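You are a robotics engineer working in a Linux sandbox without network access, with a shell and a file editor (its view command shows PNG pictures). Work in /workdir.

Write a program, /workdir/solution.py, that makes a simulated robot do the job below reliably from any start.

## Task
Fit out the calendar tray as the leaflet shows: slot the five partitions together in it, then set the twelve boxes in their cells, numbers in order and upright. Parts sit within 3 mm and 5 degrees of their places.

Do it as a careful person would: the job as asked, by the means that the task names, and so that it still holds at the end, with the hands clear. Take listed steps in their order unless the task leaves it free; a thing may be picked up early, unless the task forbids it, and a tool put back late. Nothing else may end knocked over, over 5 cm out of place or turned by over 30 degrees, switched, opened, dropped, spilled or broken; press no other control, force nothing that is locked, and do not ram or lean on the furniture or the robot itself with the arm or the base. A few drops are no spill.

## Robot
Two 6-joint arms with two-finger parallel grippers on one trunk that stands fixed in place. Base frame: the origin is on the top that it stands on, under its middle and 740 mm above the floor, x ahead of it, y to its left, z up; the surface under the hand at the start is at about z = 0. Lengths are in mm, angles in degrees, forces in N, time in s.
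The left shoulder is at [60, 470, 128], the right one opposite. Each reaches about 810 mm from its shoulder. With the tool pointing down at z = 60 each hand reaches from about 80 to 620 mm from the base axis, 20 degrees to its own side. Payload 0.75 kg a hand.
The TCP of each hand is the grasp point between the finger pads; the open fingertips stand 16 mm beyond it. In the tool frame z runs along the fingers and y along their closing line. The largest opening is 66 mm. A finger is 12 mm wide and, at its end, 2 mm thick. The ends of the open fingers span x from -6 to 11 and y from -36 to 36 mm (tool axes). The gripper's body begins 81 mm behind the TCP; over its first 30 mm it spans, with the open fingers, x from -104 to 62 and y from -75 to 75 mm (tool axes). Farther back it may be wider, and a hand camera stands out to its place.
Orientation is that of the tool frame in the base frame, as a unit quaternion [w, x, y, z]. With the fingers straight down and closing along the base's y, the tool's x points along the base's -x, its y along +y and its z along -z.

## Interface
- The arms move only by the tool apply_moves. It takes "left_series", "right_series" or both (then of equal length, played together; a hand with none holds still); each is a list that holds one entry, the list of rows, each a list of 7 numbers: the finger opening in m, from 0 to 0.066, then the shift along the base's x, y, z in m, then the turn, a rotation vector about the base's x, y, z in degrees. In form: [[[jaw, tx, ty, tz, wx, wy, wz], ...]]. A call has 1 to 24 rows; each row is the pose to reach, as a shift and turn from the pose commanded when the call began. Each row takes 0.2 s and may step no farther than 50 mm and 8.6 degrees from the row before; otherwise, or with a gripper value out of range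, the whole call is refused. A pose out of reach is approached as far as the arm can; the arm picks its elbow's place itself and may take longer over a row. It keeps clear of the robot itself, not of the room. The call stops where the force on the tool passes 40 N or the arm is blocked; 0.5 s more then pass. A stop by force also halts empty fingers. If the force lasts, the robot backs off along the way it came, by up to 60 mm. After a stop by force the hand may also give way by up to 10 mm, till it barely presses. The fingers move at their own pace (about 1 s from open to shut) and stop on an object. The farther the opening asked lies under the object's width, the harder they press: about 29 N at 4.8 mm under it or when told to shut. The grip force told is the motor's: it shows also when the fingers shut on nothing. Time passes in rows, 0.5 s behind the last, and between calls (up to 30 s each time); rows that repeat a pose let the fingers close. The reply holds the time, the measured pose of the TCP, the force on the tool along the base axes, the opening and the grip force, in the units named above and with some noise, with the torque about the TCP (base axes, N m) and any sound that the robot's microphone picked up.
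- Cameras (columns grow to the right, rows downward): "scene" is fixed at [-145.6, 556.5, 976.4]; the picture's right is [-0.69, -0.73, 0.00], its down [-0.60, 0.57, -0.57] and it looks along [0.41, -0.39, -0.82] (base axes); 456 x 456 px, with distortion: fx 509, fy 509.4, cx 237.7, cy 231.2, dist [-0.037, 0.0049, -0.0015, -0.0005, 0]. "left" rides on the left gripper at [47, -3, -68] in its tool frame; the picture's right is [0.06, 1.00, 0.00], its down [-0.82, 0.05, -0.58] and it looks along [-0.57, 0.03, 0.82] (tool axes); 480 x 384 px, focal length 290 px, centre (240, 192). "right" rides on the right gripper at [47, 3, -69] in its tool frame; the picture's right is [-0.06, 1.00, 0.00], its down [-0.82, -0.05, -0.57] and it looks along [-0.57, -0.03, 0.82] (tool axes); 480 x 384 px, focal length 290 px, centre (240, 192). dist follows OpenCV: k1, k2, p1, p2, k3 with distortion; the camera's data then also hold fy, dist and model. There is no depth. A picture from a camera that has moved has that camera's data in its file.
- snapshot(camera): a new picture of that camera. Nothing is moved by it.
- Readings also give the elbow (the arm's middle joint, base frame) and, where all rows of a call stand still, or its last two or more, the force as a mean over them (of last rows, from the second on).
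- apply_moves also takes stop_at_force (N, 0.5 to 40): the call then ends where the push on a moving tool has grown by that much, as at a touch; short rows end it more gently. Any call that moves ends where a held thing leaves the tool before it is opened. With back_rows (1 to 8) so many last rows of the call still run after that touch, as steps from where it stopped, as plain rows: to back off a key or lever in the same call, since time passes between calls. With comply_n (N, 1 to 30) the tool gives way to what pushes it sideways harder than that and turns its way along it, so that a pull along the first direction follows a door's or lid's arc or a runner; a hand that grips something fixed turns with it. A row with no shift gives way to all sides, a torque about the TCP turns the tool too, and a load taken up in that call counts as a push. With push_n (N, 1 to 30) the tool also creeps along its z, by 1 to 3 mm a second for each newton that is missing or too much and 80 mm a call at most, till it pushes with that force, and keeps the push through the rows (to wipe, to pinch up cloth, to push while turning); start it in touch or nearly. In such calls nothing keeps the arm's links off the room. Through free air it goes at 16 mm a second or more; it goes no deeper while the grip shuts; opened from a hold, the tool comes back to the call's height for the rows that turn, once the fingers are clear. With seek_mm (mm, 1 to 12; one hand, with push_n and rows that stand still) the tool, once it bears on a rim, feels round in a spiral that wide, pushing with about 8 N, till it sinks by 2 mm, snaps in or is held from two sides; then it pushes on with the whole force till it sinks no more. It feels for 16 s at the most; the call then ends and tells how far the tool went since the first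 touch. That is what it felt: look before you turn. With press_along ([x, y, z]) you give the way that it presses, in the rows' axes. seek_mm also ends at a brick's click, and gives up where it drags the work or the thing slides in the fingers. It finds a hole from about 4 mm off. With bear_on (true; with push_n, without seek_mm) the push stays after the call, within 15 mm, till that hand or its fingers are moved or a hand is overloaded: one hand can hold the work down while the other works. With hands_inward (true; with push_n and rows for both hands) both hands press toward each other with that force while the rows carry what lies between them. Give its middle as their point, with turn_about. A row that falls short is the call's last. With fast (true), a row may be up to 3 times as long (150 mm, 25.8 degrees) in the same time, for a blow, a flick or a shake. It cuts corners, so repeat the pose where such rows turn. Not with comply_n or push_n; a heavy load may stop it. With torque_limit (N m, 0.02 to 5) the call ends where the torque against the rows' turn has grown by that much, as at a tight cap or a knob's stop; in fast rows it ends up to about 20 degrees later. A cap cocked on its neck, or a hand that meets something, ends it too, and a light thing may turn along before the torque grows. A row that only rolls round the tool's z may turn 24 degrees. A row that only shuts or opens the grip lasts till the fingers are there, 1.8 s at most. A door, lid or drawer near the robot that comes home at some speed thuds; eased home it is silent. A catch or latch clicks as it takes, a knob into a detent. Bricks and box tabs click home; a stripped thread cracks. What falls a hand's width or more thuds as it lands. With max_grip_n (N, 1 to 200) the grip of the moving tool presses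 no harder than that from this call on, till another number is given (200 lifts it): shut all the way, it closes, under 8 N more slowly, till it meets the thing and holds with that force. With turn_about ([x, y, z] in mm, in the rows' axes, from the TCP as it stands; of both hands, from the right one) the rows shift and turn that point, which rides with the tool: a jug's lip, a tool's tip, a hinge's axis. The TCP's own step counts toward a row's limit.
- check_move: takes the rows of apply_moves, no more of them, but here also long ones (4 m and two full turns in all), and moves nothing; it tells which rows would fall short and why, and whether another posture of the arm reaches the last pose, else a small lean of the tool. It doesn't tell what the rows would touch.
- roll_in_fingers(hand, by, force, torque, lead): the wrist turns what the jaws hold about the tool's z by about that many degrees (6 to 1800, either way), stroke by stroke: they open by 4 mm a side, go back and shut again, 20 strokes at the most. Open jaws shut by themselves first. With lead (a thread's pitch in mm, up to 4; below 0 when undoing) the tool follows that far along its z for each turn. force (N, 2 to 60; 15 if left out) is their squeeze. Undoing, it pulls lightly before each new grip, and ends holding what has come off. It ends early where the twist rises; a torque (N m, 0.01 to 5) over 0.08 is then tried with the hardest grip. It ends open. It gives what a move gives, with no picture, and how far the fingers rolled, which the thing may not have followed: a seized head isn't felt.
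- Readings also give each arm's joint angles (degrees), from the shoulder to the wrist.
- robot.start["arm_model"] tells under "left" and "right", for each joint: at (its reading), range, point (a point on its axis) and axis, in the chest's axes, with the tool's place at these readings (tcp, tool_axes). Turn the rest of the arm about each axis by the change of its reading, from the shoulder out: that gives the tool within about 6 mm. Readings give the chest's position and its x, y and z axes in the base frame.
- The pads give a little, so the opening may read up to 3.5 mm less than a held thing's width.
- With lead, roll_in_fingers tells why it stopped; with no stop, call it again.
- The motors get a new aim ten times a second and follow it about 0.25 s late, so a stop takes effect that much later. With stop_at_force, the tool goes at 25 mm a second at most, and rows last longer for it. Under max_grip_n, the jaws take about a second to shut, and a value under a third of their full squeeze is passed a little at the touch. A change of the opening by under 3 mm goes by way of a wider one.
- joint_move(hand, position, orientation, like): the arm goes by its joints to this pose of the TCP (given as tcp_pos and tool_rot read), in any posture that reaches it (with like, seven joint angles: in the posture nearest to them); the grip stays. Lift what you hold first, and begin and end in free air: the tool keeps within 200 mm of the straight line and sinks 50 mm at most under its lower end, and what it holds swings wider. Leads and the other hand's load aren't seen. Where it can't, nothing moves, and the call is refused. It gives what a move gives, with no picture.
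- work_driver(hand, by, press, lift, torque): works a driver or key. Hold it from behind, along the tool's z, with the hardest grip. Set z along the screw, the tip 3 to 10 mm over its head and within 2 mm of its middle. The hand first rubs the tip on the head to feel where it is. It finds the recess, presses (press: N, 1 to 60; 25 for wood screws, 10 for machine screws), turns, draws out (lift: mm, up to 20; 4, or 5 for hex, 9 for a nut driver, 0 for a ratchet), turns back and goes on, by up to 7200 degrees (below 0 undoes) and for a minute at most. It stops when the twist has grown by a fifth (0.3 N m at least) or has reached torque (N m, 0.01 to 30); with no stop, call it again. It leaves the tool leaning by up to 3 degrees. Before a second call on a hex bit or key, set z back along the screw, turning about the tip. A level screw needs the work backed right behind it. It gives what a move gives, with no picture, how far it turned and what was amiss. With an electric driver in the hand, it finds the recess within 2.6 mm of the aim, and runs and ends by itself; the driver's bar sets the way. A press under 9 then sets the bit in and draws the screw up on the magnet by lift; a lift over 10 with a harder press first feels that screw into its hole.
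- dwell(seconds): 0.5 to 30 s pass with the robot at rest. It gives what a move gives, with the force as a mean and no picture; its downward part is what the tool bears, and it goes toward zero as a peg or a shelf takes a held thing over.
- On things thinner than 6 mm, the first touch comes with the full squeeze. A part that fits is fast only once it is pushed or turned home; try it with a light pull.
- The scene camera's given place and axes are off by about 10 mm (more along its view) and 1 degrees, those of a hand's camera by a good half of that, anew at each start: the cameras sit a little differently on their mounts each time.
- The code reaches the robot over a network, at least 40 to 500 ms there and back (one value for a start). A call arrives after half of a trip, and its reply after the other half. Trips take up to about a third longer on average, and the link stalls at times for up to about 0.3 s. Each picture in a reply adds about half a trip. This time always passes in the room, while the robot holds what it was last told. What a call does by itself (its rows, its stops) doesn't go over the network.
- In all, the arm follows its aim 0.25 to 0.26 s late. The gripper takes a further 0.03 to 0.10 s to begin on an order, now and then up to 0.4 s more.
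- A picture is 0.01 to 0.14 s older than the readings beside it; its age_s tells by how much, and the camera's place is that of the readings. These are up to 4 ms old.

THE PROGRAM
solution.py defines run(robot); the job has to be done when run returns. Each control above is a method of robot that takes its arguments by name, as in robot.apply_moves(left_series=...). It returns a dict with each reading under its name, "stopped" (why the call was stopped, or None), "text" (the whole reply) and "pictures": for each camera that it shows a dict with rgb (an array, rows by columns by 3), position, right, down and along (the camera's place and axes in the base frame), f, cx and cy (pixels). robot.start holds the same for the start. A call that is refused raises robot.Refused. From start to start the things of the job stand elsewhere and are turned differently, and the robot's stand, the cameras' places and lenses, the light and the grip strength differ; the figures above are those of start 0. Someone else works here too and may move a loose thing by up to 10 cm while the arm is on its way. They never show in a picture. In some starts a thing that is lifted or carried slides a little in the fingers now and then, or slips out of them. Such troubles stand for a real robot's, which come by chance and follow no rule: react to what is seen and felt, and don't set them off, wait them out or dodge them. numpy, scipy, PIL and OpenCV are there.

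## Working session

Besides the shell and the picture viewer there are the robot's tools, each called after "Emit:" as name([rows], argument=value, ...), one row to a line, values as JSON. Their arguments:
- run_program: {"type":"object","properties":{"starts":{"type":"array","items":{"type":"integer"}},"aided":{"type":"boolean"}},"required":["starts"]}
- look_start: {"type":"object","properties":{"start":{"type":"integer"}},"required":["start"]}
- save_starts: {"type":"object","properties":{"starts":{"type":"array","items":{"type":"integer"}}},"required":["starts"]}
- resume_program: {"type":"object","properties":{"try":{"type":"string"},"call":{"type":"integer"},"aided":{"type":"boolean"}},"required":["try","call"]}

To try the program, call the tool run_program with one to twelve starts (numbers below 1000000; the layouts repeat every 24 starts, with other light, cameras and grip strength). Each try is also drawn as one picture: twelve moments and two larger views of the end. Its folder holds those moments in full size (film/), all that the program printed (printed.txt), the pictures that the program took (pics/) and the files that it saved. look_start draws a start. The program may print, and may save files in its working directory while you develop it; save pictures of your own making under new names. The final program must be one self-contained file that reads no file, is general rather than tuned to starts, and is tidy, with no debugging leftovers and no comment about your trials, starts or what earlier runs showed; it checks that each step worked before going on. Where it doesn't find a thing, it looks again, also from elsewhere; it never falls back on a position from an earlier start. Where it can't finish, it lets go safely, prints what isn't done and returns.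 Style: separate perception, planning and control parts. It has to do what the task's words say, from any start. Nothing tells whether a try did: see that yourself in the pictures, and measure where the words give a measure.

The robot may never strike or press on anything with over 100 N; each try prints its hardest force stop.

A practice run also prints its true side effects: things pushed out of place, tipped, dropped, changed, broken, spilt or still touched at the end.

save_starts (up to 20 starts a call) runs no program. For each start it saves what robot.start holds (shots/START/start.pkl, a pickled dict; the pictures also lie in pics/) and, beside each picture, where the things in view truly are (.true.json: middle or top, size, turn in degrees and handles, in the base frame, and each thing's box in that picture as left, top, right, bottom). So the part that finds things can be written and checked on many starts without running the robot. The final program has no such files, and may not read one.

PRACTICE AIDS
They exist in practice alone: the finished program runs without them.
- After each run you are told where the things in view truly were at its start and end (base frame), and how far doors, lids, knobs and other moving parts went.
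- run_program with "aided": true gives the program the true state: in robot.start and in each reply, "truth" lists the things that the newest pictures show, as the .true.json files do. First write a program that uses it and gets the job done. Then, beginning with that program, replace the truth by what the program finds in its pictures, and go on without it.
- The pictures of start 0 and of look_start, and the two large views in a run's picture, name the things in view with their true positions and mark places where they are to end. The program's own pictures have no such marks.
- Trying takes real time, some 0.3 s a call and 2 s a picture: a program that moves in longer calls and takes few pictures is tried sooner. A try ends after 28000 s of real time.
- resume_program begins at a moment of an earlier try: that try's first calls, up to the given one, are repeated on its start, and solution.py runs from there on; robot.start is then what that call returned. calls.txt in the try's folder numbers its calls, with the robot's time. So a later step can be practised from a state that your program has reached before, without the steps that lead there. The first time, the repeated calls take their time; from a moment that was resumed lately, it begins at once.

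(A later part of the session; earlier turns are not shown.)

```bash
cd /workdir && cat dev/wrap.py && grep -h follow runs/021_start61/dev.txt | head -5; cat > dev/t43.py <<'E'
import glob,re,sys
import numpy as np
for run in sys.argv[1:]:
    tot=0
    for f in sorted(glob.glob(f'/workdir/runs/{run}_start*/dev.txt')):
        for l in open(f):
            if '] follow' in l:
                tot+=1
                m=re.search(r'follow (\S+) \[(.*?)\] slid \[(.*?)\]',l)
                a=np.array(m.group(2).replace(',',' ').split(),float).reshape(-1,2)
                bad=[(ag<=(.55 if i%2==0 else .4) and o>=15) for i,(ag,o) in enumerate(a)]
                if any(bad): print(f.split('/')[3],l.strip()[:170])
    print(run,tot)
E
python dev/t43.py 019 020 021
```

```text
# ---------------- dev wrapper ----------------
import pickle,time,sys,os,io,traceback
np.set_printoptions(linewidth=200,suppress=True,precision=2)
LOG=open('dev.txt','w') if not globals().get('OFFLINE') else sys.stdout
def say(*a): print(*a,file=LOG,flush=True)
def _ids():
    G=globals(); d={id(v):k for k,v in G.items() if isinstance(v,type) and v.__module__==Frame.__module__}
    for k in ('LONG','SHORT','TRAY','LEAFLET'): d[id(G[k])]=k
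    for k in ('BOXES','SEATS'):
        for i,v in enumerate(G[k]): d[id(v)]=f'{k}[{i}]'
    return d
def dump(obj,name):
    ids=_ids()
    class P(pickle.Pickler):
        def persistent_id(s,o): return 'ROBOT' if isinstance(o,Spy) else ids.get(id(o))
    with open(name,'wb') as f: P(f).dump(obj)
def undump(name,robot=None):
    class U(pickle.Unpickler):
        def persistent_load(s,k): return robot if k=='ROBOT' else eval(k)
    return U(open(name,'rb')).load()
class Spy:
    def __init__(s,robot,n=0): s.r=robot; s.start=robot.start; s.Refused=robot.Refused; s.log=[('start',{},robot.start)]; s.n=n; s.truth={}; s.last=robot.start
    def __getattr__(s,name):
        def call(**kw):
            s.n+=1; rep=getattr(s.r,name)(**kw); s.log.append((name,kw,rep))
            if 'time_s' in rep: s.last=rep
            if rep.get('truth'): s.truth=rep['truth']
            if rep.get('stopped'): say(f'   [{s.n}] STOPPED',rep['stopped'])
            t=rep.get('text','')
            for l in t.split('\n'):
                if l and not l.startswith(('time_s','left_','right_','chest','truth','left joints','right joints')) and name!='snapshot': say(f'   [{s.n}] text:',l[:200])
            return rep
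        return call
    def save(s): pickle.dump(s.log,open('log.pkl','wb'))
def draw(view, samples=(), bodies=(), scale=2, rot=True):
    im=cv2.resize(view.rgb[:,:,::-1],None,fx=scale,fy=scale,interpolation=cv2.INTER_CUBIC)
    cov=cv2.resize(view.covered,None,fx=scale,fy=scale,interpolation=cv2.INTER_NEAREST)>0
    im[cov]=im[cov]//2+np.array([60,0,60],np.uint8)
    P=lambda p:tuple(np.clip(np.rint(((np.asarray(p)+.5)*scale-.5)*16),-1e6,1e6).astype(int).tolist())
    for b in bodies:
        for s in b.shape:
            px,d=view.project(apply(b.pose,s.edges))
            for e,dd in zip(px,d):
                if dd.min()>10: cv2.line(im,P(e[0]),P(e[1]),(255,255,0),1,cv2.LINE_AA,4)
    for s in samples:
        if s.view is not view: continue
        px=view.project(apply(s.body.pose,s.points))[0]
        for p,m,c in zip(px,s.matched(),s.crease):
            cv2.circle(im,P(p),20,((255,255,0) if c else (0,255,0)) if m else ((255,0,255) if c else (0,0,255)),-1,cv2.LINE_AA,4)
    return np.ascontiguousarray(im[::-1,::-1]) if rot and im.shape[0]!=im.shape[1] else im
def sheet(name,ims,cols):
    ims=list(ims); h=max(i.shape[0] for i in ims); w=max(i.shape[1] for i in ims)
    ims=[cv2.copyMakeBorder(i,0,h-i.shape[0],0,w-i.shape[1],0) for i in ims]
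    while len(ims)%cols: ims.append(np.zeros_like(ims[0]))
    cv2.imwrite(name,np.vstack([np.hstack(ims[i:i+cols]) for i in range(0,len(ims),cols)]))
def label(im,t,y=20):
    cv2.putText(im,t,(5,y),0,.6,(0,0,0),4);cv2.putText(im,t,(5,y),0,.6,(0,255,255),1);return im
  [64] follow 3 [  0.98 100.86   0.97 188.19   0.98  95.26   0.95 260.12] slid [-0.14 -0.07 -0.87 -0.42  0.49  0.01] rel [-1.02 -0.68 62.83 -0.96  2.62  0.18]
  [70] follow 3 [  0.97 100.22   0.95 193.12   0.92  79.98   0.92 233.98] slid [ 0.21  0.04 -0.39  0.07 -2.09 -0.04] rel [-0.02  0.12 21.48  0.02  0.15  0.05]
  [76] follow 3 [  0.98 101.5    0.98 214.75   0.93  96.14   0.94 227.9 ] slid [ 0.61 -0.06  0.65 -0.05 -0.34  0.01] rel [ 1.89  0.4  65.21 -0.17 -3.12 -0.06]
  [82] follow 3 [  0.99 109.14   0.98 183.19   0.95  78.21   0.87 250.2 ] slid [-0.54 -0.03 -0.59 -0.25 -0.1  -0.07] rel [-0.53  0.64 18.77 -0.55 -2.1   0.05]
  [88] follow 3 [  0.98 102.81   0.97 189.19   0.94  99.81   0.96 259.88] slid [0.15 0.03 0.34 0.1  1.23 0.01] rel [-1.27 -2.35 61.09  0.21  4.23  0.07]
019_start15 [212] follow 3 [  0.75  91.3    0.02  82.34   0.54  75.28   0.18 209.62] slid [ 4.69  0.17 -0.9   0.97 -0.56  0.98] rel [ 3.04 -0.25 59.82  1.1   3.55  0.65]
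019_start15 [212] follow 7.5 [  0.76  89.63   0.04  87.13   0.54  75.26   0.17 208.75] slid [ 4.9   0.17 -1.12  0.99 -0.56  0.98] rel [ 3.08 -0.3  59.79  1.15  3.55  0.66]
019_start15 [216] follow 3 [  0.87  98.86   0.01  80.64   0.52  75.76   0.15 199.8 ] slid [1.68 0.18 0.46 0.79 0.1  0.88] rel [ 4.17 -0.06 63.28  1.08 -3.71  0.77]
019_start15 [216] follow 7.5 [  0.86  99.99   0.02  79.76   0.54  74.94   0.16 198.83] slid [1.39 0.17 0.42 0.79 0.01 0.89] rel [ 4.52 -0.4  63.25  0.92 -3.78  0.67]
019_start15 [220] follow 3 [  0.73  97.48   0.01  79.78   0.6   77.43   0.15 200.84] slid [ 2.29  0.18  0.41  0.8  -0.3   0.95] rel [ 4.25 -1.46 64.51  0.92  3.41  0.87]
019_start15 [220] follow 7.5 [  0.73  97.15   0.01  79.76   0.62  78.28   0.15 202.2 ] slid [ 2.01  0.15 -0.19  0.84 -0.34  0.95] rel [ 4.18 -1.42 63.94  0.92  3.37  0.85]
019_start15 [224] follow 3 [  0.89  99.1    0.03  79.73   0.5   68.17   0.18 201.23] slid [ 1.69  0.17  0.37  0.79 -0.06  0.88] rel [ 4.8  -0.41 65.3   0.64 -3.98  0.8 ]
019_start15 [224] follow 7.5 [  0.9   97.54   0.03  79.84   0.52  67.07   0.18 200.31] slid [ 1.53  0.18  0.47  0.8  -0.08  0.88] rel [ 4.86 -0.61 65.25  0.57 -4.07  0.73]
019_start15 [228] follow 3 [  0.71  95.67   0.    79.99   0.59  79.03   0.17 198.15] slid [ 3.38  0.16 -0.4   0.87 -0.3   0.94] rel [ 4.16 -1.49 64.44  0.85  3.13  0.82]
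019_start15 [228] follow 7.5 [  0.69  93.78   0.03  99.1    0.57  79.94   0.16 201.99] slid [ 5.07  0.15 -1.11  0.94 -0.75  1.  ] rel [ 4.1  -1.62 64.17  0.79  3.06  0.84]
019_start15 [236] follow 3 [  0.89 105.26   0.03  79.75   0.8   60.07   0.21 120.25] slid [-1.62  0.07 -0.21  0.84  0.08  0.86] rel [ 3.63 -0.75 61.11  1.16 -4.2   0.88]
019_start15 [236] follow 7.5 [  0.92 101.29   0.02  79.01   0.8   59.19   0.22 121.65] slid [ 0.8   0.13 -0.11  0.85 -0.14  0.87] rel [ 3.35 -0.3  61.6   1.3  -3.95  0.92]
019_start15 [240] follow 3 [  0.82  96.74   0.03  97.09   0.8   66.93   0.09 133.16] slid [-0.85  0.12  0.43  0.77 -0.13  0.94] rel [-1.82 -1.02 66.57  0.69  3.26  1.16]
019_start15 [240] follow 7.5 [  0.83  98.68   0.03  97.09   0.8   66.94   0.09 133.19] slid [-0.93  0.11  0.38  0.77 -0.11  0.94] rel [-1.82 -0.93 66.66  0.69  3.27  1.14]
019_start15 [244] follow 3 [  0.89 102.67   0.02  78.94   0.83  60.76   0.17 121.65] slid [ 1.98  0.18  0.32  0.86 -0.13  0.9 ] rel [ 3.1  -0.7  60.87  1.04 -3.86  0.78]
019_start15 [244] follow 7.5 [  0.89 102.96   0.03  78.91   0.85  59.88   0.18 119.37] slid [ 1.89  0.17  0.17  0.88 -0.03  0.89] rel [ 3.18 -0.73 60.93  1.03 -3.9   0.73]
019_start15 [248] follow 3 [  0.84  94.61   0.02  70.17   0.75  65.64   0.09 124.33] slid [ 2.65  0.18 -0.36  0.9  -0.66  0.98] rel [ 3.5  -2.11 64.42  0.84  3.07  1.03]
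019_start15 [248] follow 7.5 [  0.84  96.2    0.02  70.18   0.75  67.7    0.12 122.47] slid [ 3.21  0.16 -0.9   0.95 -0.62  0.98] rel [ 3.96 -2.18 63.77  0.88  3.1   1.04]
019_start15 [252] follow 3 [  0.87 105.18   0.03  79.88   0.72  60.15   0.17 120.86] slid [-1.43  0.11  0.16  0.85 -0.16  0.91] rel [ 3.94  0.66 65.48  0.88 -4.4   1.18]
019_start15 [252] follow 7.5 [  0.86 103.81   0.02  80.32   0.72  60.16   0.17 120.86] slid [-1.6   0.09 -0.06  0.87 -0.12  0.91] rel [ 3.86  1.04 65.46  0.98 -4.37  1.17]
019_start15 [256] follow 3 [  0.88  96.77   0.05  79.11   0.81  64.96   0.1  128.74] slid [ 1.32  0.16  0.13  0.79 -0.33  0.97] rel [ 0.37 -0.64 65.84  0.59  3.32  0.62]
019_start15 [256] follow 7.5 [  0.87  96.01   0.05  72.11   0.82  66.81   0.1  128.73] slid [ 1.32  0.16  0.09  0.79 -0.26  0.96] rel [ 0.43 -0.58 65.78  0.54  3.26  0.56]
019_start15 [292] follow 3 [  0.93  81.39   0.05  84.66   0.64  68.07   0.05 214.94] slid [-2.2   0.81  0.04  0.28 -1.16 -0.12] rel [ 0.93  1.97 63.32  0.59 -5.37 -0.09]
019_start15 [292] follow 7.5 [  0.91  82.72   0.01  84.74   0.6   70.85   0.06 217.69] slid [ 0.75  0.83 -0.62  0.24 -1.6  -0.15] rel [ 3.87  1.67 62.44  0.29 -5.83 -0.13]
019_start15 [296] follow 3 [  0.95  84.48   0.07  84.02   0.54  69.14   0.09 228.9 ] slid [ 0.48  0.8  -0.93  0.16 -0.44 -0.04] rel [ 0.41  0.39 63.19  0.81  2.85  0.36]
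019_start15 [296] follow 7.5 [  0.96  82.43   0.06  83.28   0.52  69.14   0.08 224.53] slid [-0.23  0.83 -1.79  0.11 -0.7  -0.06] rel [ 0.48  0.02 63.01  0.67  2.77  0.41]
019_start15 [300] follow 3 [  0.93  88.75   0.    82.46   0.79  66.26   0.03 228.79] slid [-2.05  0.78  0.45  0.23  0.26  0.01] rel [-0.08  0.05 65.72  0.12 -3.76 -0.05]
019_start15 [300] follow 7.5 [  0.93  86.56   0.    82.46   0.78  65.3    0.07 227.85] slid [ 0.4   0.81 -0.56  0.16 -0.18 -0.02] rel [ 2.81 -0.12 64.66  0.17 -4.19  0.02]
019_start15 [304] follow 3 [  0.96  83.45   0.07  83.41   0.59  70.9    0.07 227.83] slid [-0.46  0.8  -0.75  0.16 -0.46 -0.01] rel [ 0.03  0.82 63.6   0.43  2.99  0.43]
019_start15 [304] follow 7.5 [  0.95  83.6    0.07  83.39   0.56  69.94   0.05 230.47] slid [ 2.11  0.84 -2.11  0.08 -0.76 -0.03] rel [ 2.52  0.68 62.25  0.36  2.67  0.42]
019_start15 [308] follow 3 [  0.93  85.64   0.    85.49   0.76  64.36   0.03 225.86] slid [-2.32  0.81 -0.31  0.17 -0.43 -0.02] rel [ 0.26  0.67 64.69  0.4  -4.52 -0.08]
019_start15 [308] follow 7.5 [  0.94  88.17   0.    85.49   0.82  66.23   0.08 227.65] slid [-0.07  0.8  -0.03  0.19 -0.16 -0.  ] rel [ 2.44  0.72 64.37  0.45 -4.31 -0.08]
019_start15 [312] follow 3 [  0.95  83.31   0.06  83.41   0.64  74.91   0.08 230.82] slid [ 0.18  0.8  -1.62  0.07 -0.18  0.02] rel [ 2.32  1.69 64.23  0.4   2.99 -0.11]
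019_start15 [312] follow 7.5 [  0.95  83.55   0.06  84.41   0.67  73.02   0.08 230.28] slid [-0.34  0.79 -1.23  0.11 -0.31  0.01] rel [ 1.82  1.78 64.6   0.47  2.95 -0.01]
019_start15 [346] follow 3 [  0.92  79.81   0.06  84.15   0.66  68.64   0.06 221.14] slid [-2.29 -0.78 -0.3  -0.06 -0.24 -0.27] rel [-0.67 -0.72 62.8   0.31 -4.39 -0.25]
019_start15 [346] follow 7.5 [  0.91  80.33   0.01  81.16   0.61  67.08   0.04 222.09] slid [-2.47 -0.77 -0.43 -0.06 -0.32 -0.27] rel [-0.94 -1.47 62.16  0.03 -4.48 -0.27]
019_start15 [350] follow 3 [  0.94  81.68   0.03  77.09   0.73  67.27   0.1  229.56] slid [-0.98 -0.79 -1.91 -0.21 -0.   -0.22] rel [ 1.93 -3.03 60.14 -1.01  3.55 -0.22]
019_start15 [350] follow 7.5 [  0.94  82.06   0.03  77.1    0.71  70.02   0.08 228.87] slid [-1.23 -0.79 -1.86 -0.21 -0.12 -0.22] rel [ 1.63 -3.15 60.26 -1.    3.51 -0.2 ]
019_start15 [354] follow 3 [  0.91  86.48   0.06  82.96   0.82  67.4    0.06 232.22] slid [-0.2  -0.78 -2.12 -0.23 -0.13 -0.25] rel [ 2.31 -1.53 63.23  0.42 -4.18 -0.33]
019_start15 [354] follow 7.5 [  0.92  84.18   0.    82.24   0.81  63.61   0.05 236.84] slid [-2.82 -0.79 -0.57 -0.11 -0.01 -0.25] rel [-0.46 -2.29 64.19  0.02 -4.02 -0.35]
019_start15 [358] follow 3 [  0.95  78.45   0.05  84.14   0.67  73.03   0.08 230.48] slid [-0.04 -0.82 -0.64 -0.12 -0.09 -0.21] rel [ 0.69  0.52 64.42  0.27  3.53  0.04]
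019_start15 [358] follow 7.5 [  0.95  75.39   0.01  83.35   0.68  75.46   0.04 229.26] slid [-2.2  -0.82  1.38  0.07  0.43 -0.19] rel [-1.85 -0.14 65.45 -0.12  3.88  0.12]
019_start15 [362] follow 3 [  0.92  85.75   0.    81.36   0.76  67.     0.06 239.54] slid [-0.38 -0.79 -1.49 -0.19 -0.42 -0.26] rel [ 2.23 -0.21 64.92  0.27 -4.54 -0.22]
019_start15 [362] follow 7.5 [  0.93  82.65   0.    82.39   0.8   65.23   0.06 238.04] slid [-0.82 -0.81  0.01 -0.07 -0.05 -0.24] rel [ 1.74 -0.15 66.16  0.4  -4.15 -0.2 ]
019_start15 [366] follow 3 [  0.93  83.51   0.07  83.9    0.64  73.78   0.07 233.67] slid [-0.35 -0.8  -1.21 -0.17 -0.12 -0.23] rel [-0.55 -0.92 62.48  0.18  3.05  0.07]
019_start15 [366] follow 7.5 [  0.93  81.61   0.07  82.96   0.61  72.76   0.06 232.83] slid [-0.61 -0.79 -1.58 -0.19 -0.21 -0.25] rel [-0.81 -0.7  62.19  0.09  3.    0.05]
019_start15 [401] follow 3 [  0.9   82.64   0.    81.56   0.6   69.4    0.07 213.11] slid [-0.   -0.57 -1.03 -0.11 -0.29 -0.2 ] rel [ 2.41 -2.02 59.69 -0.46 -4.6  -0.52]
019_start15 [401] follow 7.5 [  0.92  78.19   0.    82.48   0.59  67.77   0.06 212.  ] slid [-2.49 -0.56  0.38  0.03 -1.24 -0.25] rel [-0.12 -1.63 61.38  0.02 -5.48 -0.5 ]
019_start15 [405] follow 3 [  0.96  83.13   0.06  81.97   0.64  70.91   0.08 226.02] slid [-0.71 -0.58 -2.04 -0.19 -0.21 -0.15] rel [ 1.13  0.19 64.66  0.29  3.03 -0.06]
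019_start15 [405] follow 7.5 [  0.91  84.53   0.01  84.39   0.69  72.62   0.02 223.16] slid [-3.31 -0.58 -0.32 -0.03  0.13 -0.14] rel [-2.27 -1.1  65.52 -0.18  3.5  -0.12]
019_start15 [409] follow 3 [  0.91  81.96   0.05  84.32   0.78  68.06   0.05 228.05] slid [-2.44 -0.6   0.94  0.06  0.09 -0.17] rel [ 0.59 -1.88 65.52  0.35 -3.82 -0.31]
019_start15 [409] follow 7.5 [  0.92  84.73   0.01  83.36   0.76  68.68   0.05 226.92] slid [-3.09 -0.55 -0.77 -0.05 -0.2  -0.2 ] rel [ 0.05 -2.3  63.55 -0.09 -4.13 -0.37]
019_start15 [413] follow 3 [  0.95  84.7    0.01  83.99   0.63  71.91   0.09 225.7 ] slid [ 0.61 -0.6  -0.96 -0.11 -0.23 -0.14] rel [ 0.98 -0.31 63.81  0.05  2.72 -0.02]
019_start15 [413] follow 7.5 [  0.97  81.28   0.    83.08   0.66  75.56   0.04 226.53] slid [-2.41 -0.58 -0.42 -0.03  0.15 -0.14] rel [-1.9  -0.75 64.9   0.05  3.12 -0.05]
019_start15 [417] follow 3 [  0.92  85.69   0.05  82.12   0.76  66.18   0.06 224.47] slid [-0.16 -0.56 -1.73 -0.14 -0.22 -0.19] rel [ 2.29 -0.92 63.7   0.5  -4.19 -0.07]
019_start15 [417] follow 7.5 [  0.94  84.39   0.05  82.13   0.81  65.17   0.04 226.64] slid [-2.19 -0.59 -0.39 -0.07  0.15 -0.16] rel [ 0.21 -1.   65.2   0.5  -3.82 -0.05]
019_start15 [421] follow 3 [  0.96  84.24   0.06  83.36   0.58  68.92   0.08 225.49] slid [ 0.42 -0.58 -1.71 -0.16 -0.34 -0.16] rel [-0.    0.5  63.14  0.06  3.11  0.12]
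019_start15 [421] follow 7.5 [  0.96  84.48   0.06  83.36   0.6   71.71   0.08 227.1 ] slid [-0.17 -0.59 -1.48 -0.15 -0.36 -0.17] rel [-0.5   0.69 63.26  0.07  3.08  0.13]
019_start15 [845] follow 3 [  0.69  92.67   0.1  229.09   0.74  99.86   0.08 191.42] slid [-0.35  0.2   0.    0.49 -0.4   0.09] rel [ 0.95 -0.95 68.04  0.32 -3.75 -0.09]
019_start15 [845] follow 7.5 [  0.68  91.97   0.11 229.09   0.74 100.55   0.08 190.59] slid [-0.34  0.2   0.03  0.49 -0.41  0.09] rel [ 0.97 -0.96 68.05  0.31 -3.76 -0.1 ]
019_start15 [849] follow 3 [  0.87  89.36   0.12 217.5    0.88  90.18   0.11 226.64] slid [-0.97  0.22  0.05  0.51 -0.59  0.09] rel [ 0.06 -0.33 64.55  0.31  1.88  0.18]
019_start15 [849] follow 7.5 [  0.87  89.4    0.12 217.49   0.89  87.24   0.11 224.7 ] slid [-1.06  0.23  0.14  0.5  -0.6   0.09] rel [ 0.01 -0.33 64.62  0.31  1.88  0.18]
019_start15 [853] follow 3 [  0.81  92.28   0.11 222.83   0.74  98.22   0.08 189.22] slid [-0.15  0.2   0.11  0.45 -0.36  0.08] rel [ 1.26 -0.26 67.29  0.15 -3.26 -0.28]
019_start15 [853] follow 7.5 [  0.81  92.46   0.1  224.54   0.75  97.38   0.07 191.34] slid [-0.1   0.21  0.26  0.45 -0.39  0.07] rel [ 1.28 -0.25 67.43  0.15 -3.29 -0.3 ]
019_start15 [857] follow 3 [  0.81  89.32   0.1  216.93   0.81  86.63   0.08 194.44] slid [-1.21  0.21 -0.02  0.49 -0.55  0.08] rel [-0.26 -0.6  66.89  0.24  1.61  0.1 ]
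< truncated lines 130-230 >
....6   9.4   0.15]
019_start20 [591] follow 3 [  0.88 124.48   0.34 187.28   0.93  57.81   0.01 190.59] slid [ 3.7  -0.39  1.86  0.28  6.52  0.1 ] rel [ 4.78  0.24 67.06  0.7   4.1  -0.03]
019_start20 [591] follow 7.5 [  0.88 124.34   0.33 188.28   0.93  58.45   0.04 191.57] slid [ 3.63 -0.41  1.97  0.25  6.57  0.1 ] rel [ 4.73  0.26 67.07  0.68  4.12 -0.04]
019_start20 [595] follow 3 [  0.86 117.07   0.31 189.28   0.95  61.69   0.07 215.57] slid [ 3.92 -0.51  1.55  0.06  6.47  0.12] rel [ 3.4  -0.12 64.67  0.65  9.3   0.19]
019_start20 [595] follow 7.5 [  0.86 116.97   0.32 186.3    0.94  62.73   0.06 216.38] slid [ 3.88 -0.5   1.63  0.08  6.52  0.12] rel [ 3.38 -0.09 64.69  0.68  9.34  0.2 ]
019_start20 [628] follow 3 [  0.83 133.57   0.3  180.38   0.9   52.5    0.09 202.76] slid [ 2.15  0.46  0.08 -0.08  4.51 -0.01] rel [ 1.85 -0.33 59.13  0.24  3.28  0.03]
019_start20 [628] follow 7.5 [  0.83 133.86   0.3  180.39   0.92  50.89   0.1  200.26] slid [ 2.12  0.41  0.14 -0.17  4.56 -0.  ] rel [ 1.83 -0.37 59.22  0.11  3.3   0.04]
019_start20 [633] follow 3 [  0.86 133.51   0.33 183.71   0.9   60.     0.04 203.91] slid [ 2.01  0.31  0.13 -0.35  4.64 -0.02] rel [ 1.79  1.35 63.23  0.21  7.71  0.21]
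019_start20 [633] follow 7.5 [  0.86 134.38   0.33 183.05   0.89  60.93   0.04 204.77] slid [ 2.21  0.36 -0.   -0.27  4.6  -0.02] rel [ 1.84  1.35 63.17  0.3   7.66  0.16]
019_start20 [637] follow 3 [  0.89 125.63   0.3  177.12   0.94  63.54   0.02 190.09] slid [ 1.67  0.37  0.41 -0.26  4.65 -0.02] rel [ 4.42  1.69 64.33  0.69  1.99 -0.5 ]
019_start20 [637] follow 7.5 [  0.89 125.67   0.31 176.2    0.96  63.52   0.02 190.07] slid [ 1.67  0.38  0.45 -0.24  4.67 -0.02] rel [ 4.42  1.72 64.29  0.71  2.01 -0.49]
019_start20 [641] follow 3 [  0.82  71.13   0.34 183.03   0.9   59.14   0.04 204.71] slid [ 2.68  0.38 -0.64 -0.31  4.38 -0.03] rel [ 1.95  1.7  63.06  0.26  7.04 -0.31]
019_start20 [641] follow 7.5 [  0.83  96.23   0.34 183.03   0.89  58.46   0.05 204.74] slid [ 2.73  0.36 -0.65 -0.34  4.39 -0.03] rel [ 1.99  1.67 63.09  0.23  7.04 -0.31]
019_start20 [645] follow 3 [  0.9  125.67   0.35 183.24   0.95  61.16   0.01 191.01] slid [ 1.45  0.41  0.84 -0.18  4.74 -0.02] rel [ 1.77  1.13 65.12  0.45  2.42 -0.07]
019_start20 [645] follow 7.5 [  0.89 124.68   0.34 183.2    0.95  65.66   0.02 191.68] slid [ 2.95  0.45 -0.37 -0.12  4.53 -0.03] rel [ 3.26  1.2  64.08  0.46  2.17 -0.09]
019_start20 [649] follow 3 [  0.88 132.45   0.34 191.15   0.89  61.21   0.06 204.4 ] slid [ 2.44  0.37 -0.22 -0.27  4.52 -0.02] rel [ 1.92  1.14 63.14  0.34  7.31  0.16]
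019_start20 [649] follow 7.5 [  0.88 134.01   0.3  191.15   0.89  61.24   0.06 204.42] slid [ 2.28  0.32 -0.08 -0.35  4.59 -0.02] rel [ 1.97  1.16 63.24  0.24  7.39  0.23]
019_start20 [683] follow 3 [  0.9  126.09   0.29 177.53   0.94  64.45   0.   186.11] slid [ 3.61 -0.16  0.68  0.15  1.98  0.2 ] rel [ 3.57  0.49 64.22  0.64  0.2   0.07]
019_start20 [683] follow 7.5 [  0.88 125.81   0.25 176.4    0.91  48.41   0.02 186.33] slid [-0.76 -0.23  2.01  0.08  2.71  0.21] rel [ 1.22  0.52 65.5   0.49  0.59  0.16]
019_start20 [687] follow 3 [  0.87 132.51   0.29 184.46   0.91  58.02   0.03 195.56] slid [ 2.15 -0.21  0.53  0.08  2.46  0.18] rel [ 2.28  0.66 63.08  0.39  5.59  0.51]
019_start20 [687] follow 7.5 [  0.86 131.51   0.31 184.45   0.87  56.75   0.01 192.23] slid [ 0.05 -0.23  1.54  0.08  2.81  0.19] rel [ 0.24  0.6  64.28  0.41  5.93  0.57]
019_start20 [691] follow 3 [  0.9  125.49   0.3  176.75   0.94  63.42   0.02 188.48] slid [ 3.26 -0.2   0.81  0.09  2.    0.19] rel [ 3.17  0.5  63.42  0.36 -0.08  0.13]
019_start20 [691] follow 7.5 [  0.9  125.47   0.29 176.75   0.94  63.43   0.02 189.31] slid [ 3.53 -0.2   0.63  0.08  1.98  0.19] rel [ 3.45  0.48 63.31  0.33 -0.1   0.15]
019_start20 [695] follow 3 [  0.89 132.13   0.3  185.27   0.93  61.73   0.02 191.84] slid [ 1.9  -0.22  0.52  0.06  2.29  0.18] rel [ 2.    0.6  64.59  0.52  4.93  0.59]
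019_start20 [695] follow 7.5 [  0.89 133.99   0.29 186.29   0.9   62.69   0.01 190.94] slid [ 2.95 -0.26  1.05 -0.    2.1   0.17] rel [ 3.02  0.43 64.99  0.57  4.78  0.52]
019_start20 [699] follow 3 [  0.89 125.86   0.27 177.33   0.91  44.11   0.03 189.89] slid [ 1.94 -0.13  0.83  0.2   2.21  0.2 ] rel [ 5.41  0.14 65.3   0.85 -0.73 -0.11]
019_start20 [699] follow 7.5 [  0.89 124.02   0.28 177.19   0.9   44.92   0.03 189.91] slid [ 1.87 -0.15  0.86  0.18  2.25  0.2 ] rel [ 5.33  0.12 65.3   0.85 -0.72 -0.12]
019_start20 [703] follow 3 [  0.89 125.9    0.29 183.52   0.89  58.6    0.02 196.18] slid [ 3.47 -0.22  0.58  0.05  1.92  0.18] rel [ 2.82 -0.23 63.36  0.29  4.69  0.22]
019_start20 [703] follow 7.5 [  0.89 125.06   0.32 181.54   0.89  59.87   0.03 197.  ] slid [ 3.52 -0.2   0.76  0.09  2.03  0.18] rel [ 2.82 -0.23 63.42  0.41  4.77  0.2 ]
019_start20 [754] follow 3 [  0.63  91.36   0.28 190.51   0.93  55.31   0.29 234.92] slid [ 2.74  0.02 -1.32  0.66  0.06 -0.04] rel [ 4.65 -1.47 63.13  0.04 -1.83  0.09]
019_start20 [754] follow 7.5 [  0.62  91.38   0.28 190.51   0.96  56.7    0.29 234.86] slid [ 2.73  0.01 -1.31  0.66  0.05 -0.03] rel [ 4.63 -1.48 63.15  0.04 -1.85  0.08]
019_start20 [758] follow 3 [  0.9  134.62   0.35 196.42   0.92  67.96   0.27 256.38] slid [ 2.89 -0.11  1.2   0.56 -0.26  0.02] rel [ 1.43 -0.66 64.52 -0.02  2.97  0.16]
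019_start20 [758] follow 7.5 [  0.91 136.19   0.35 196.42   0.9   67.31   0.29 255.7 ] slid [ 3.1  -0.11  1.2   0.57 -0.26  0.02] rel [ 1.62 -0.66 64.5  -0.    2.97  0.15]
019_start20 [762] follow 3 [  0.72  93.85   0.28 192.52   0.93  63.86   0.28 240.5 ] slid [ 2.63 -0.02 -1.45  0.65  0.01 -0.01] rel [ 3.31 -1.43 63.31 -0.04 -2.5  -0.06]
019_start20 [762] follow 7.5 [  0.73  93.15   0.28 192.52   0.86  62.65   0.31 241.39] slid [ 3.01  0.02 -1.65  0.7   0.01 -0.01] rel [ 3.71 -1.34 63.17 -0.02 -2.5  -0.06]
019_start20 [766] follow 3 [  0.68  90.36   0.33 191.74   0.94  66.48   0.28 260.21] slid [ 2.45 -0.03  0.69  0.64 -0.13 -0.03] rel [ 1.69 -1.6  63.52 -0.34  2.66  0.01]
019_start20 [766] follow 7.5 [  0.65  90.49   0.33 190.75   0.96  65.81   0.28 261.3 ] slid [ 1.02  0.04 -0.26  0.75 -0.03 -0.01] rel [ 0.4  -1.3  62.79 -0.42  2.73  0.11]
019_start20 [770] follow 3 [  0.61  94.18   0.28 188.69   0.95  59.47   0.28 244.67] slid [ 2.01 -0.   -1.11  0.65 -0.03 -0.05] rel [ 2.91 -2.03 62.78  0.04 -2.34 -0.21]
019_start20 [770] follow 7.5 [  0.63  93.22   0.28 188.68   0.95  58.22   0.28 243.66] slid [ 2.81  0.03 -1.49  0.72 -0.02 -0.05] rel [ 3.71 -1.9  62.54  0.03 -2.34 -0.21]
019_start20 [774] follow 3 [  0.7   90.22   0.31 189.96   0.89  67.17   0.29 261.3 ] slid [ 3.77 -0.11  1.41  0.62 -0.23 -0.07] rel [ 2.76 -1.6  62.63 -0.23  2.65 -0.04]
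019_start20 [774] follow 7.5 [  0.76 131.29   0.25 196.6    0.89  66.49   0.29 262.05] slid [ 2.71 -0.13 -1.35  0.48  0.01 -0.02] rel [ 1.69 -1.03 61.9  -0.19  2.78  0.06]
019_start20 [807] follow 3 [  0.63  91.94   0.28 187.73   0.94  56.59   0.28 239.28] slid [ 2.28 -0.12 -2.07  0.6  -0.5   0.31] rel [ 2.93 -1.61 61.52 -0.   -2.    0.3 ]
019_start20 [807] follow 7.5 [  0.64  91.04   0.28 187.72   0.92  55.57   0.28 240.78] slid [ 2.88 -0.06 -2.44  0.69 -0.54  0.3 ] rel [ 3.55 -1.49 61.21  0.04 -2.03  0.3 ]
019_start20 [811] follow 3 [  0.88 128.26   0.26 193.27   0.95  69.03   0.27 255.35] slid [ 2.37 -0.23 -2.32  0.42 -0.63  0.39] rel [ 0.19 -0.85 60.03 -0.04  2.95  0.61]
019_start20 [811] follow 7.5 [  0.88 128.22   0.26 193.26   0.95  69.06   0.26 255.37] slid [ 2.5  -0.22 -2.38  0.44 -0.64  0.39] rel [ 0.28 -0.82 59.98 -0.03  2.94  0.6 ]
019_start20 [815] follow 3 [  0.75 105.46   0.28 188.61   0.93  62.55   0.29 240.29] slid [ 2.37 -0.12 -2.15  0.61 -0.49  0.31] rel [ 3.67 -1.22 61.91 -0.17 -2.72  0.33]
019_start20 [815] follow 7.5 [  0.75  95.72   0.28 187.61   0.83  64.2    0.29 240.15] slid [ 3.7  -0.11 -2.26  0.63 -0.32  0.31] rel [ 4.87 -1.2  61.92 -0.17 -2.65  0.31]
019_start20 [819] follow 3 [  0.88 115.49   0.35 190.64   0.91  64.23   0.3  250.92] slid [ 2.41 -0.13 -0.5   0.61 -0.47  0.38] rel [ 2.98 -0.88 63.69 -0.1   1.9   0.67]
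019_start20 [819] follow 7.5 [  0.88 115.37   0.35 190.64   0.92  65.03   0.3  250.25] slid [ 2.49 -0.13 -0.53  0.61 -0.48  0.38] rel [ 3.03 -0.89 63.66 -0.1   1.87  0.66]
019_start20 [823] follow 3 [  0.68  94.52   0.33 184.67   0.92  66.35   0.28 241.01] slid [ 3.29 -0.01 -0.27  0.75 -0.53  0.31] rel [ 4.54 -1.75 63.83 -0.09 -2.9  -0.12]
019_start20 [823] follow 7.5 [  0.7   93.49   0.28 191.32   0.93  64.96   0.27 241.05] slid [ 3.   -0.08 -2.52  0.63 -0.53  0.33] rel [ 4.54 -1.38 63.42  0.08 -2.94 -0.12]
019_start20 [827] follow 3 [  0.64  88.7    0.32 189.88   0.93  69.41   0.25 260.34] slid [ 2.69 -0.17 -0.39  0.55 -0.8   0.28] rel [ 1.47 -1.78 62.   -0.45  2.12  0.16]
019_start20 [827] follow 7.5 [  0.62  89.44   0.32 188.89   0.91  69.5    0.29 261.32] slid [ 4.21 -0.18  0.29  0.51 -0.69  0.27] rel [ 2.87 -1.93 62.53 -0.39  2.2   0.09]
019_start20 [860] follow 3 [  0.63  91.75   0.29 187.85   0.97  64.09   0.26 247.81] slid [ 2.98 -0.13 -2.34  0.6  -0.61  0.04] rel [ 2.77 -1.82 59.38 -0.2  -1.81  0.14]
019_start20 [860] follow 7.5 [  0.63  90.87   0.29 187.85   0.97  63.56   0.27 248.66] slid [ 2.97 -0.13 -2.4   0.6  -0.65  0.04] rel [ 2.76 -1.83 59.33 -0.2  -1.85  0.14]
019_start20 [864] follow 3 [  0.9  137.88   0.33 195.86   0.9   68.29   0.27 255.83] slid [ 2.63 -0.12 -0.11  0.72 -0.36  0.11] rel [ 2.15 -0.83 62.74  0.19  2.35  0.41]
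019_start20 [864] follow 7.5 [  0.91 136.38   0.34 194.95   0.9   69.65   0.31 257.07] slid [ 4.04 -0.16  0.7   0.67 -0.22  0.11] rel [ 3.46 -1.01 63.38  0.26  2.51  0.36]
019_start20 [868] follow 3 [  0.74 103.15   0.28 189.42   0.95  62.72   0.29 240.87] slid [ 2.95 -0.06 -2.    0.76 -0.28  0.05] rel [ 4.32 -1.46 63.67  0.31 -2.83  0.17]
019_start20 [868] follow 7.5 [  0.75 104.32   0.28 189.42   0.93  62.48   0.31 242.22] slid [ 3.28 -0.03 -2.22  0.8  -0.29  0.05] rel [ 4.66 -1.37 63.56  0.3  -2.86  0.17]
019_start20 [872] follow 3 [  0.76  88.49   0.33 188.95   0.91  67.18   0.28 260.57] slid [ 3.56 -0.11  0.23  0.63 -0.39  0.1 ] rel [ 2.31 -1.5  62.6  -0.27  2.21  0.22]
019_start20 [872] follow 7.5 [  0.81 125.89   0.25 193.66   0.95  66.35   0.27 258.25] slid [ 2.72 -0.19 -2.16  0.51 -0.44  0.13] rel [ 1.39 -1.21 62.04 -0.07  2.1   0.24]
019_start20 [876] follow 3 [  0.76  96.02   0.28 190.49   0.94  62.64   0.28 240.69] slid [ 2.5  -0.1  -1.88  0.71 -0.34  0.09] rel [ 4.32 -1.38 63.04  0.13 -2.66 -0.01]
019_start20 [876] follow 7.5 [  0.77  93.94   0.28 190.49   0.93  63.03   0.29 242.49] slid [ 2.9  -0.08 -1.97  0.74 -0.27  0.09] rel [ 4.67 -1.35 63.    0.15 -2.62 -0.02]
019_start20 [880] follow 3 [  0.88 136.73   0.26 194.75   0.95  66.58   0.3  258.5 ] slid [ 2.19 -0.23 -1.65  0.48 -0.33  0.13] rel [-0.36 -0.54 60.48 -0.08  3.07  0.17]
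019_start20 [880] follow 7.5 [  0.86 115.6    0.27 196.55   0.97  66.45   0.31 261.6 ] slid [ 1.7  -0.28 -1.31  0.41 -0.31  0.11] rel [-0.36  1.   58.43 -0.23  3.01  0.17]
019_start20 [913] follow 3 [  0.9  133.7    0.34 191.78   0.87  60.3    0.26 231.04] slid [ 4.56  0.57  1.13  0.34 -0.75  0.29] rel [ 4.92 -1.11 62.69 -0.37 -2.5   0.21]
019_start20 [913] follow 7.5 [  0.89 122.97   0.29 195.94   0.95  58.49   0.27 231.24] slid [ 3.27  0.59 -0.63  0.35 -0.43  0.3 ] rel [ 4.19  0.71 60.55 -0.08 -2.31  0.16]
019_start20 [917] follow 3 [  0.99 129.32   0.25 201.4    0.9   69.21   0.28 251.15] slid [ 3.48  0.49 -1.25  0.18 -0.65  0.29] rel [ 2.02  0.08 63.18 -0.35  2.43  0.49]
019_start20 [917] follow 7.5 [  0.99 130.26   0.25 201.4    0.9   67.88   0.28 250.47] slid [ 3.43  0.49 -1.19  0.18 -0.65  0.29] rel [ 1.95  0.08 63.23 -0.35  2.44  0.48]
019_start20 [921] follow 3 [  0.88 137.56   0.27 193.44   0.87  65.6    0.28 234.25] slid [ 3.97  0.59 -1.44  0.33 -0.59  0.3 ] rel [ 5.37 -0.34 64.12 -0.47 -3.    0.3 ]
019_start20 [921] follow 7.5 [  0.84  97.97   0.28 195.9    0.96  63.29   0.3  234.29] slid [ 2.94  0.58 -0.98  0.27 -0.73  0.26] rel [ 4.7   1.17 62.2  -0.59 -3.19  0.21]
019_start20 [925] follow 3 [  0.98 134.13   0.24 198.51   0.92  67.3    0.29 252.76] slid [ 3.26  0.49 -1.08  0.17 -0.64  0.29] rel [ 1.19 -0.32 62.94 -0.32  2.81  0.49]
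019_start20 [925] follow 7.5 [  0.98 133.42   0.24 198.51   0.92  67.28   0.28 252.76] slid [ 3.42  0.49 -1.2   0.18 -0.67  0.29] rel [ 1.32 -0.31 62.83 -0.32  2.76  0.49]
019_start20 [929] follow 3 [  0.89 137.1    0.28 195.3    0.87  63.58   0.28 235.17] slid [ 3.92  0.62 -1.36  0.36 -0.58  0.31] rel [ 5.49 -0.28 64.37 -0.29 -3.23  0.18]
019_start20 [929] follow 7.5 [  0.89 136.64   0.28 195.3    0.87  63.57   0.27 235.92] slid [ 3.94  0.62 -1.45  0.37 -0.62  0.31] rel [ 5.52 -0.27 64.31 -0.3  -3.26  0.17]
019_start20 [933] follow 3 [  0.95 133.93   0.34 192.8    0.9   57.38   0.31 242.54] slid [ 5.04  0.52  1.39  0.25 -0.73  0.3 ] rel [ 4.47 -0.85 64.86 -0.55  1.78  0.41]
019_start20 [933] follow 7.5 [  0.95 134.55   0.34 192.8    0.9   56.61   0.3  241.53] slid [ 5.27  0.48  1.57  0.2  -0.78  0.3 ] rel [ 4.64 -0.94 64.99 -0.56  1.73  0.39]
019 437
020_start34 [245] follow 3 [  0.71  93.22   0.97 321.79   0.1   69.01   0.76 185.08] slid [ 1.68  0.35  4.41  0.12 -1.04 -0.47] rel [-7.05 -6.33 66.69  0.03 -4.03 -0.1 ]
020_start34 [245] follow 7.5 [  0.75  92.37   0.97 322.79   0.09  76.28   0.78 188.86] slid [ 2.55  0.25  2.19  0.27 -4.58 -0.17] rel [-6.06 -6.44 64.52  0.19 -7.57  0.21]
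020_start34 [249] follow 3 [  0.75  92.88   0.97 262.8    0.13  71.63   0.79 194.99] slid [ 3.48  0.28  4.71  0.1  -3.63 -0.54] rel [-5.88 -5.03 66.57 -0.07 -5.99 -0.68]
020_start34 [249] follow 7.5 [  0.8   91.32   0.96 262.8    0.12  75.87   0.8  197.03] slid [ 2.29  0.26  4.2   0.1  -5.62 -0.35] rel [-7.04 -5.05 66.01 -0.07 -7.97 -0.48]
020_start34 [253] follow 3 [  0.77  93.39   0.97 299.8    0.1   81.33   0.78 187.24] slid [ 3.2   0.2   3.21  0.23 -4.13 -0.48] rel [-5.3  -5.54 64.59 -0.25 -6.84 -0.33]
020 698
021_start61 [499] follow 3 [  0.71  99.11   0.4   19.44   0.96  43.43   0.85 216.96] slid [ 0.81 -0.06  0.37 -0.12 -2.4  -0.05] rel [ 0.43  0.13 22.85 -0.48  0.87  0.  ]
021_start61 [505] follow 3 [  0.54 108.81   0.95 140.52   0.77  58.64   0.92 200.09] slid [-0.47  0.02 -0.68  0.03  0.13  0.13] rel [ 0.5   1.53 65.33  0.31 -3.87 -0.02]
021_start61 [505] follow 7.5 [  0.54 107.48   0.95 140.52   0.79  57.82   0.92 200.09] slid [-0.47  0.02 -0.69  0.02  0.13  0.14] rel [ 0.5   1.53 65.32  0.3  -3.88 -0.02]
021_start61 [528] follow 3 [  0.82  84.11   0.28  16.64   0.93  48.02   0.84 227.17] slid [ 0.25  0.    0.48  0.04 -0.05 -0.01] rel [ 0.63  0.19 22.23 -0.21 -3.24 -0.03]
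021_start61 [528] follow 7.5 [  0.82  84.1    0.28  16.64   0.93  48.02   0.84 227.17] slid [ 0.25  0.    0.49  0.04 -0.05 -0.01] rel [ 0.63  0.19 22.23 -0.2  -3.24 -0.03]
021_start61 [552] follow 3 [  0.77  87.78   0.35  16.61   0.93  46.77   0.86 229.29] slid [ 0.31  0.02  0.31  0.09 -0.18 -0.19] rel [ 0.02  0.23 23.02 -0.37 -3.18  0.01]
021 574
```

```bash
cd /workdir && awk '/\[23[0-9]\]|\[24[0-9]\]|\[25[0-9]\]|\[26[0-5]\]/' runs/020_start34/dev.txt | cut -c1-190 | grep -v text | head -50
```

```text
   [230] l at [343.3 -50.8 109.5] miss [ 1.1  -1.92  8.66 -0.64 -0.35 -0.11] F [-2  3 -3] 2.1 rel [-8.8  -3.38 76.3   0.85 -1.38  0.02]
   [231] l at [344.4 -56.2  99.2] miss [ 0.96 -0.54  3.19 -0.14 -0.15 -0.04] F [ 2 -2  2] 2.1 rel [-2.87 -2.66 66.4   0.15 -2.77 -0.03]
  [233] follow 3 [  0.94  95.37   0.96 262.77   0.79  81.84   0.8  219.88] slid [-0.38  0.09 -0.49  0.24  0.19  0.06] rel [-2.51 -3.24 65.79  0.24 -2.84  0.03]
   [234] l at [344.9 -57.9  86.9] miss [ 0.42 -0.25 -0.5   0.06  0.23 -0.01] F [-2  4  0] 2.1 rel [-1.17 -2.18 53.35 -0.23 -2.57  0.01]
   [235] l at [346.  -59.7  75.7] miss [ 0.26  0.07 -2.37  0.23 -0.25  0.01] F [0 2 2] 2.1 rel [ 0.55 -0.95 42.12  0.26 -2.4  -0.  ]
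   [237] l at [346.6 -58.5  59.2] miss [ 2.1  -2.04  0.86 -0.7  -0.16 -0.26] F [-4  8 -2] 2.1 rel [-1.31 -0.52 25.06  0.16 -0.69 -0.27]
  [239] follow 3 [  0.94  95.55   0.98 218.94   0.97  63.56   0.83 240.18] slid [ 0.67 -0.09  0.73  0.22 -2.   -0.42] rel [-0.22 -1.53 26.04  0.47 -2.72 -0.68]
   [240] l at [340.5 -54.8  68.3] miss [-0.58 -5.29  4.72 -1.51 -0.61 -1.41] F [  9 -17  -2] 2.3 rel [-4.81 -6.81 34.62  0.6  -1.5  -1.42]
  [240] INSERT FAILED trial
   [241] l at [338.4 -55.   77.6] miss [-0.94 -2.19 -0.11 -0.33 -0.21 -0.95] F [ 3 -6 -4] 2.3 rel [-4.49 -9.12 44.04  0.79 -1.82 -2.37]
   [242] l at [337.3 -48.6 109. ] miss [ 1.27 -1.54  7.51 -0.65 -0.49  0.16] F [  8 -14   2] 1.9 rel [-10.77  -9.55  75.59   1.09  -2.15  -1.24]
   [243] l at [339.9 -50.1  95.4] miss [-1.16 -0.4   0.87 -0.26  0.    0.4 ] F [ 3 -7  7] 1.9 rel [-9.03 -6.92 62.14  0.01 -2.89  0.39]
  [245] follow 3 [  0.71  93.22   0.97 321.79   0.1   69.01   0.76 185.08] slid [ 1.68  0.35  4.41  0.12 -1.04 -0.47] rel [-7.05 -6.33 66.69  0.03 -4.03 -0.1 ]
  [245] follow 7.5 [  0.75  92.37   0.97 322.79   0.09  76.28   0.78 188.86] slid [ 2.55  0.25  2.19  0.27 -4.58 -0.17] rel [-6.06 -6.44 64.52  0.19 -7.57  0.21]
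  [245] INSERT FAILED it can't be made out in the hand
   [246] l at [339.3 -51.  106.4] miss [ 0.52 -1.08  2.49 -0.14  0.08 -0.15] F [-8 13 -3] 1.9 rel [-8.52 -7.43 73.58 -0.08 -3.23  0.21]
   [247] l at [341.4 -49.5  95.1] miss [ 0.46  0.77  0.89  0.29 -0.   -0.23] F [-6 10 -1] 1.9 rel [-10.38  -5.5   61.98  -0.01  -2.33  -0.22]
  [249] follow 3 [  0.75  92.88   0.97 262.8    0.13  71.63   0.79 194.99] slid [ 3.48  0.28  4.71  0.1  -3.63 -0.54] rel [-5.88 -5.03 66.57 -0.07 -5.99 -0.68]
  [249] follow 7.5 [  0.8   91.32   0.96 262.8    0.12  75.87   0.8  197.03] slid [ 2.29  0.26  4.2   0.1  -5.62 -0.35] rel [-7.04 -5.05 66.01 -0.07 -7.97 -0.48]
  [249] INSERT FAILED it can't be made out in the hand
   [250] l at [340.1 -47.6 103.7] miss [ 0.74 -0.36  0.7   0.06  0.12 -0.11] F [  4 -10   0] 1.9 rel [-12.27  -6.83  70.58  -0.17  -2.34  -0.28]
   [251] l at [340.9 -50.2  94.6] miss [-0.04  0.07  0.39  0.04  0.41  0.07] F [-5  8  0] 1.9 rel [-9.58 -6.06 61.53 -0.41 -2.58  0.1 ]
  [253] follow 3 [  0.77  93.39   0.97 299.8    0.1   81.33   0.78 187.24] slid [ 3.2   0.2   3.21  0.23 -4.13 -0.48] rel [-5.3  -5.54 64.59 -0.25 -6.84 -0.33]
  [253] follow 7.5 [  0.94  75.82   0.96 279.69   0.89  69.1    0.84 220.51] slid [  2.89   0.13   4.7   -0.3  -16.79   0.6 ] rel [ -5.69  -5.6   66.08  -0.78 -19.49   0.8 ]
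   [255] l at [318.6 -10.1  73.3] miss [-0.17 -0.27 -0.55 -0.01 -0.18  0.23] F [ 0 -2  2] 1.9 rel [-52.16 -26.89  39.55   0.18  -2.65   0.22]
   [256] l at [319.1 -12.6  66.9] miss [-0.62 -0.97  1.65 -0.34 -0.02  0.23] F [-6 13  1] 1.9 rel [-49.51 -26.49  33.23   0.03  -2.97   0.23]
   [258] l at [318.3 -12.   57.7] miss [-0.42 -4.19 10.29 -1.49 -0.58 -0.5 ] F [ 2 -6 12] 1.9 rel [-50.66 -27.28  23.68   0.57  -1.49  -0.5 ]
   [259] l at [318.4 -12.1  57.5] miss [-0.32 -4.29 14.09 -1.41 -0.83 -0.45] F [  3 -10  20] 1.9 rel [-50.59 -27.06  23.48   0.82  -1.42  -0.45]
  [261] follow 3 [  0.81  90.09   0.98 252.83   0.88  60.25   0.88 259.64] slid [-3.15 -0.15 -4.21  0.   12.31 -0.2 ] rel [-53.46 -28.12  19.94   0.88  10.87  -0.48]
   [263] l at [333.8 -38.8  75.2] miss [ 0.78 -2.51  5.62 -0.64 -0.41 -0.34] F [ 1 -3 -2] 1.9 rel [-21.76 -12.37  40.58   0.4   -0.64  -0.33]
  [263] INSERT FAILED it has caught on an edge
   [264] l at [332.6 -35.9  86.6] miss [ 0.6  -0.33  2.41 -0.32 -0.17 -0.32] F [  8 -14   1] 1.9 rel [-24.58 -13.56  52.09   0.56  -0.96  -0.65]
   [265] l at [330.6 -31.9 106.3] miss [ 1.12 -0.83  4.19 -0.57 -0.25 -0.45] F [-1  2 -4] 1.9 rel [-28.51 -15.48  71.88   0.64  -1.21  -0.78]
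```

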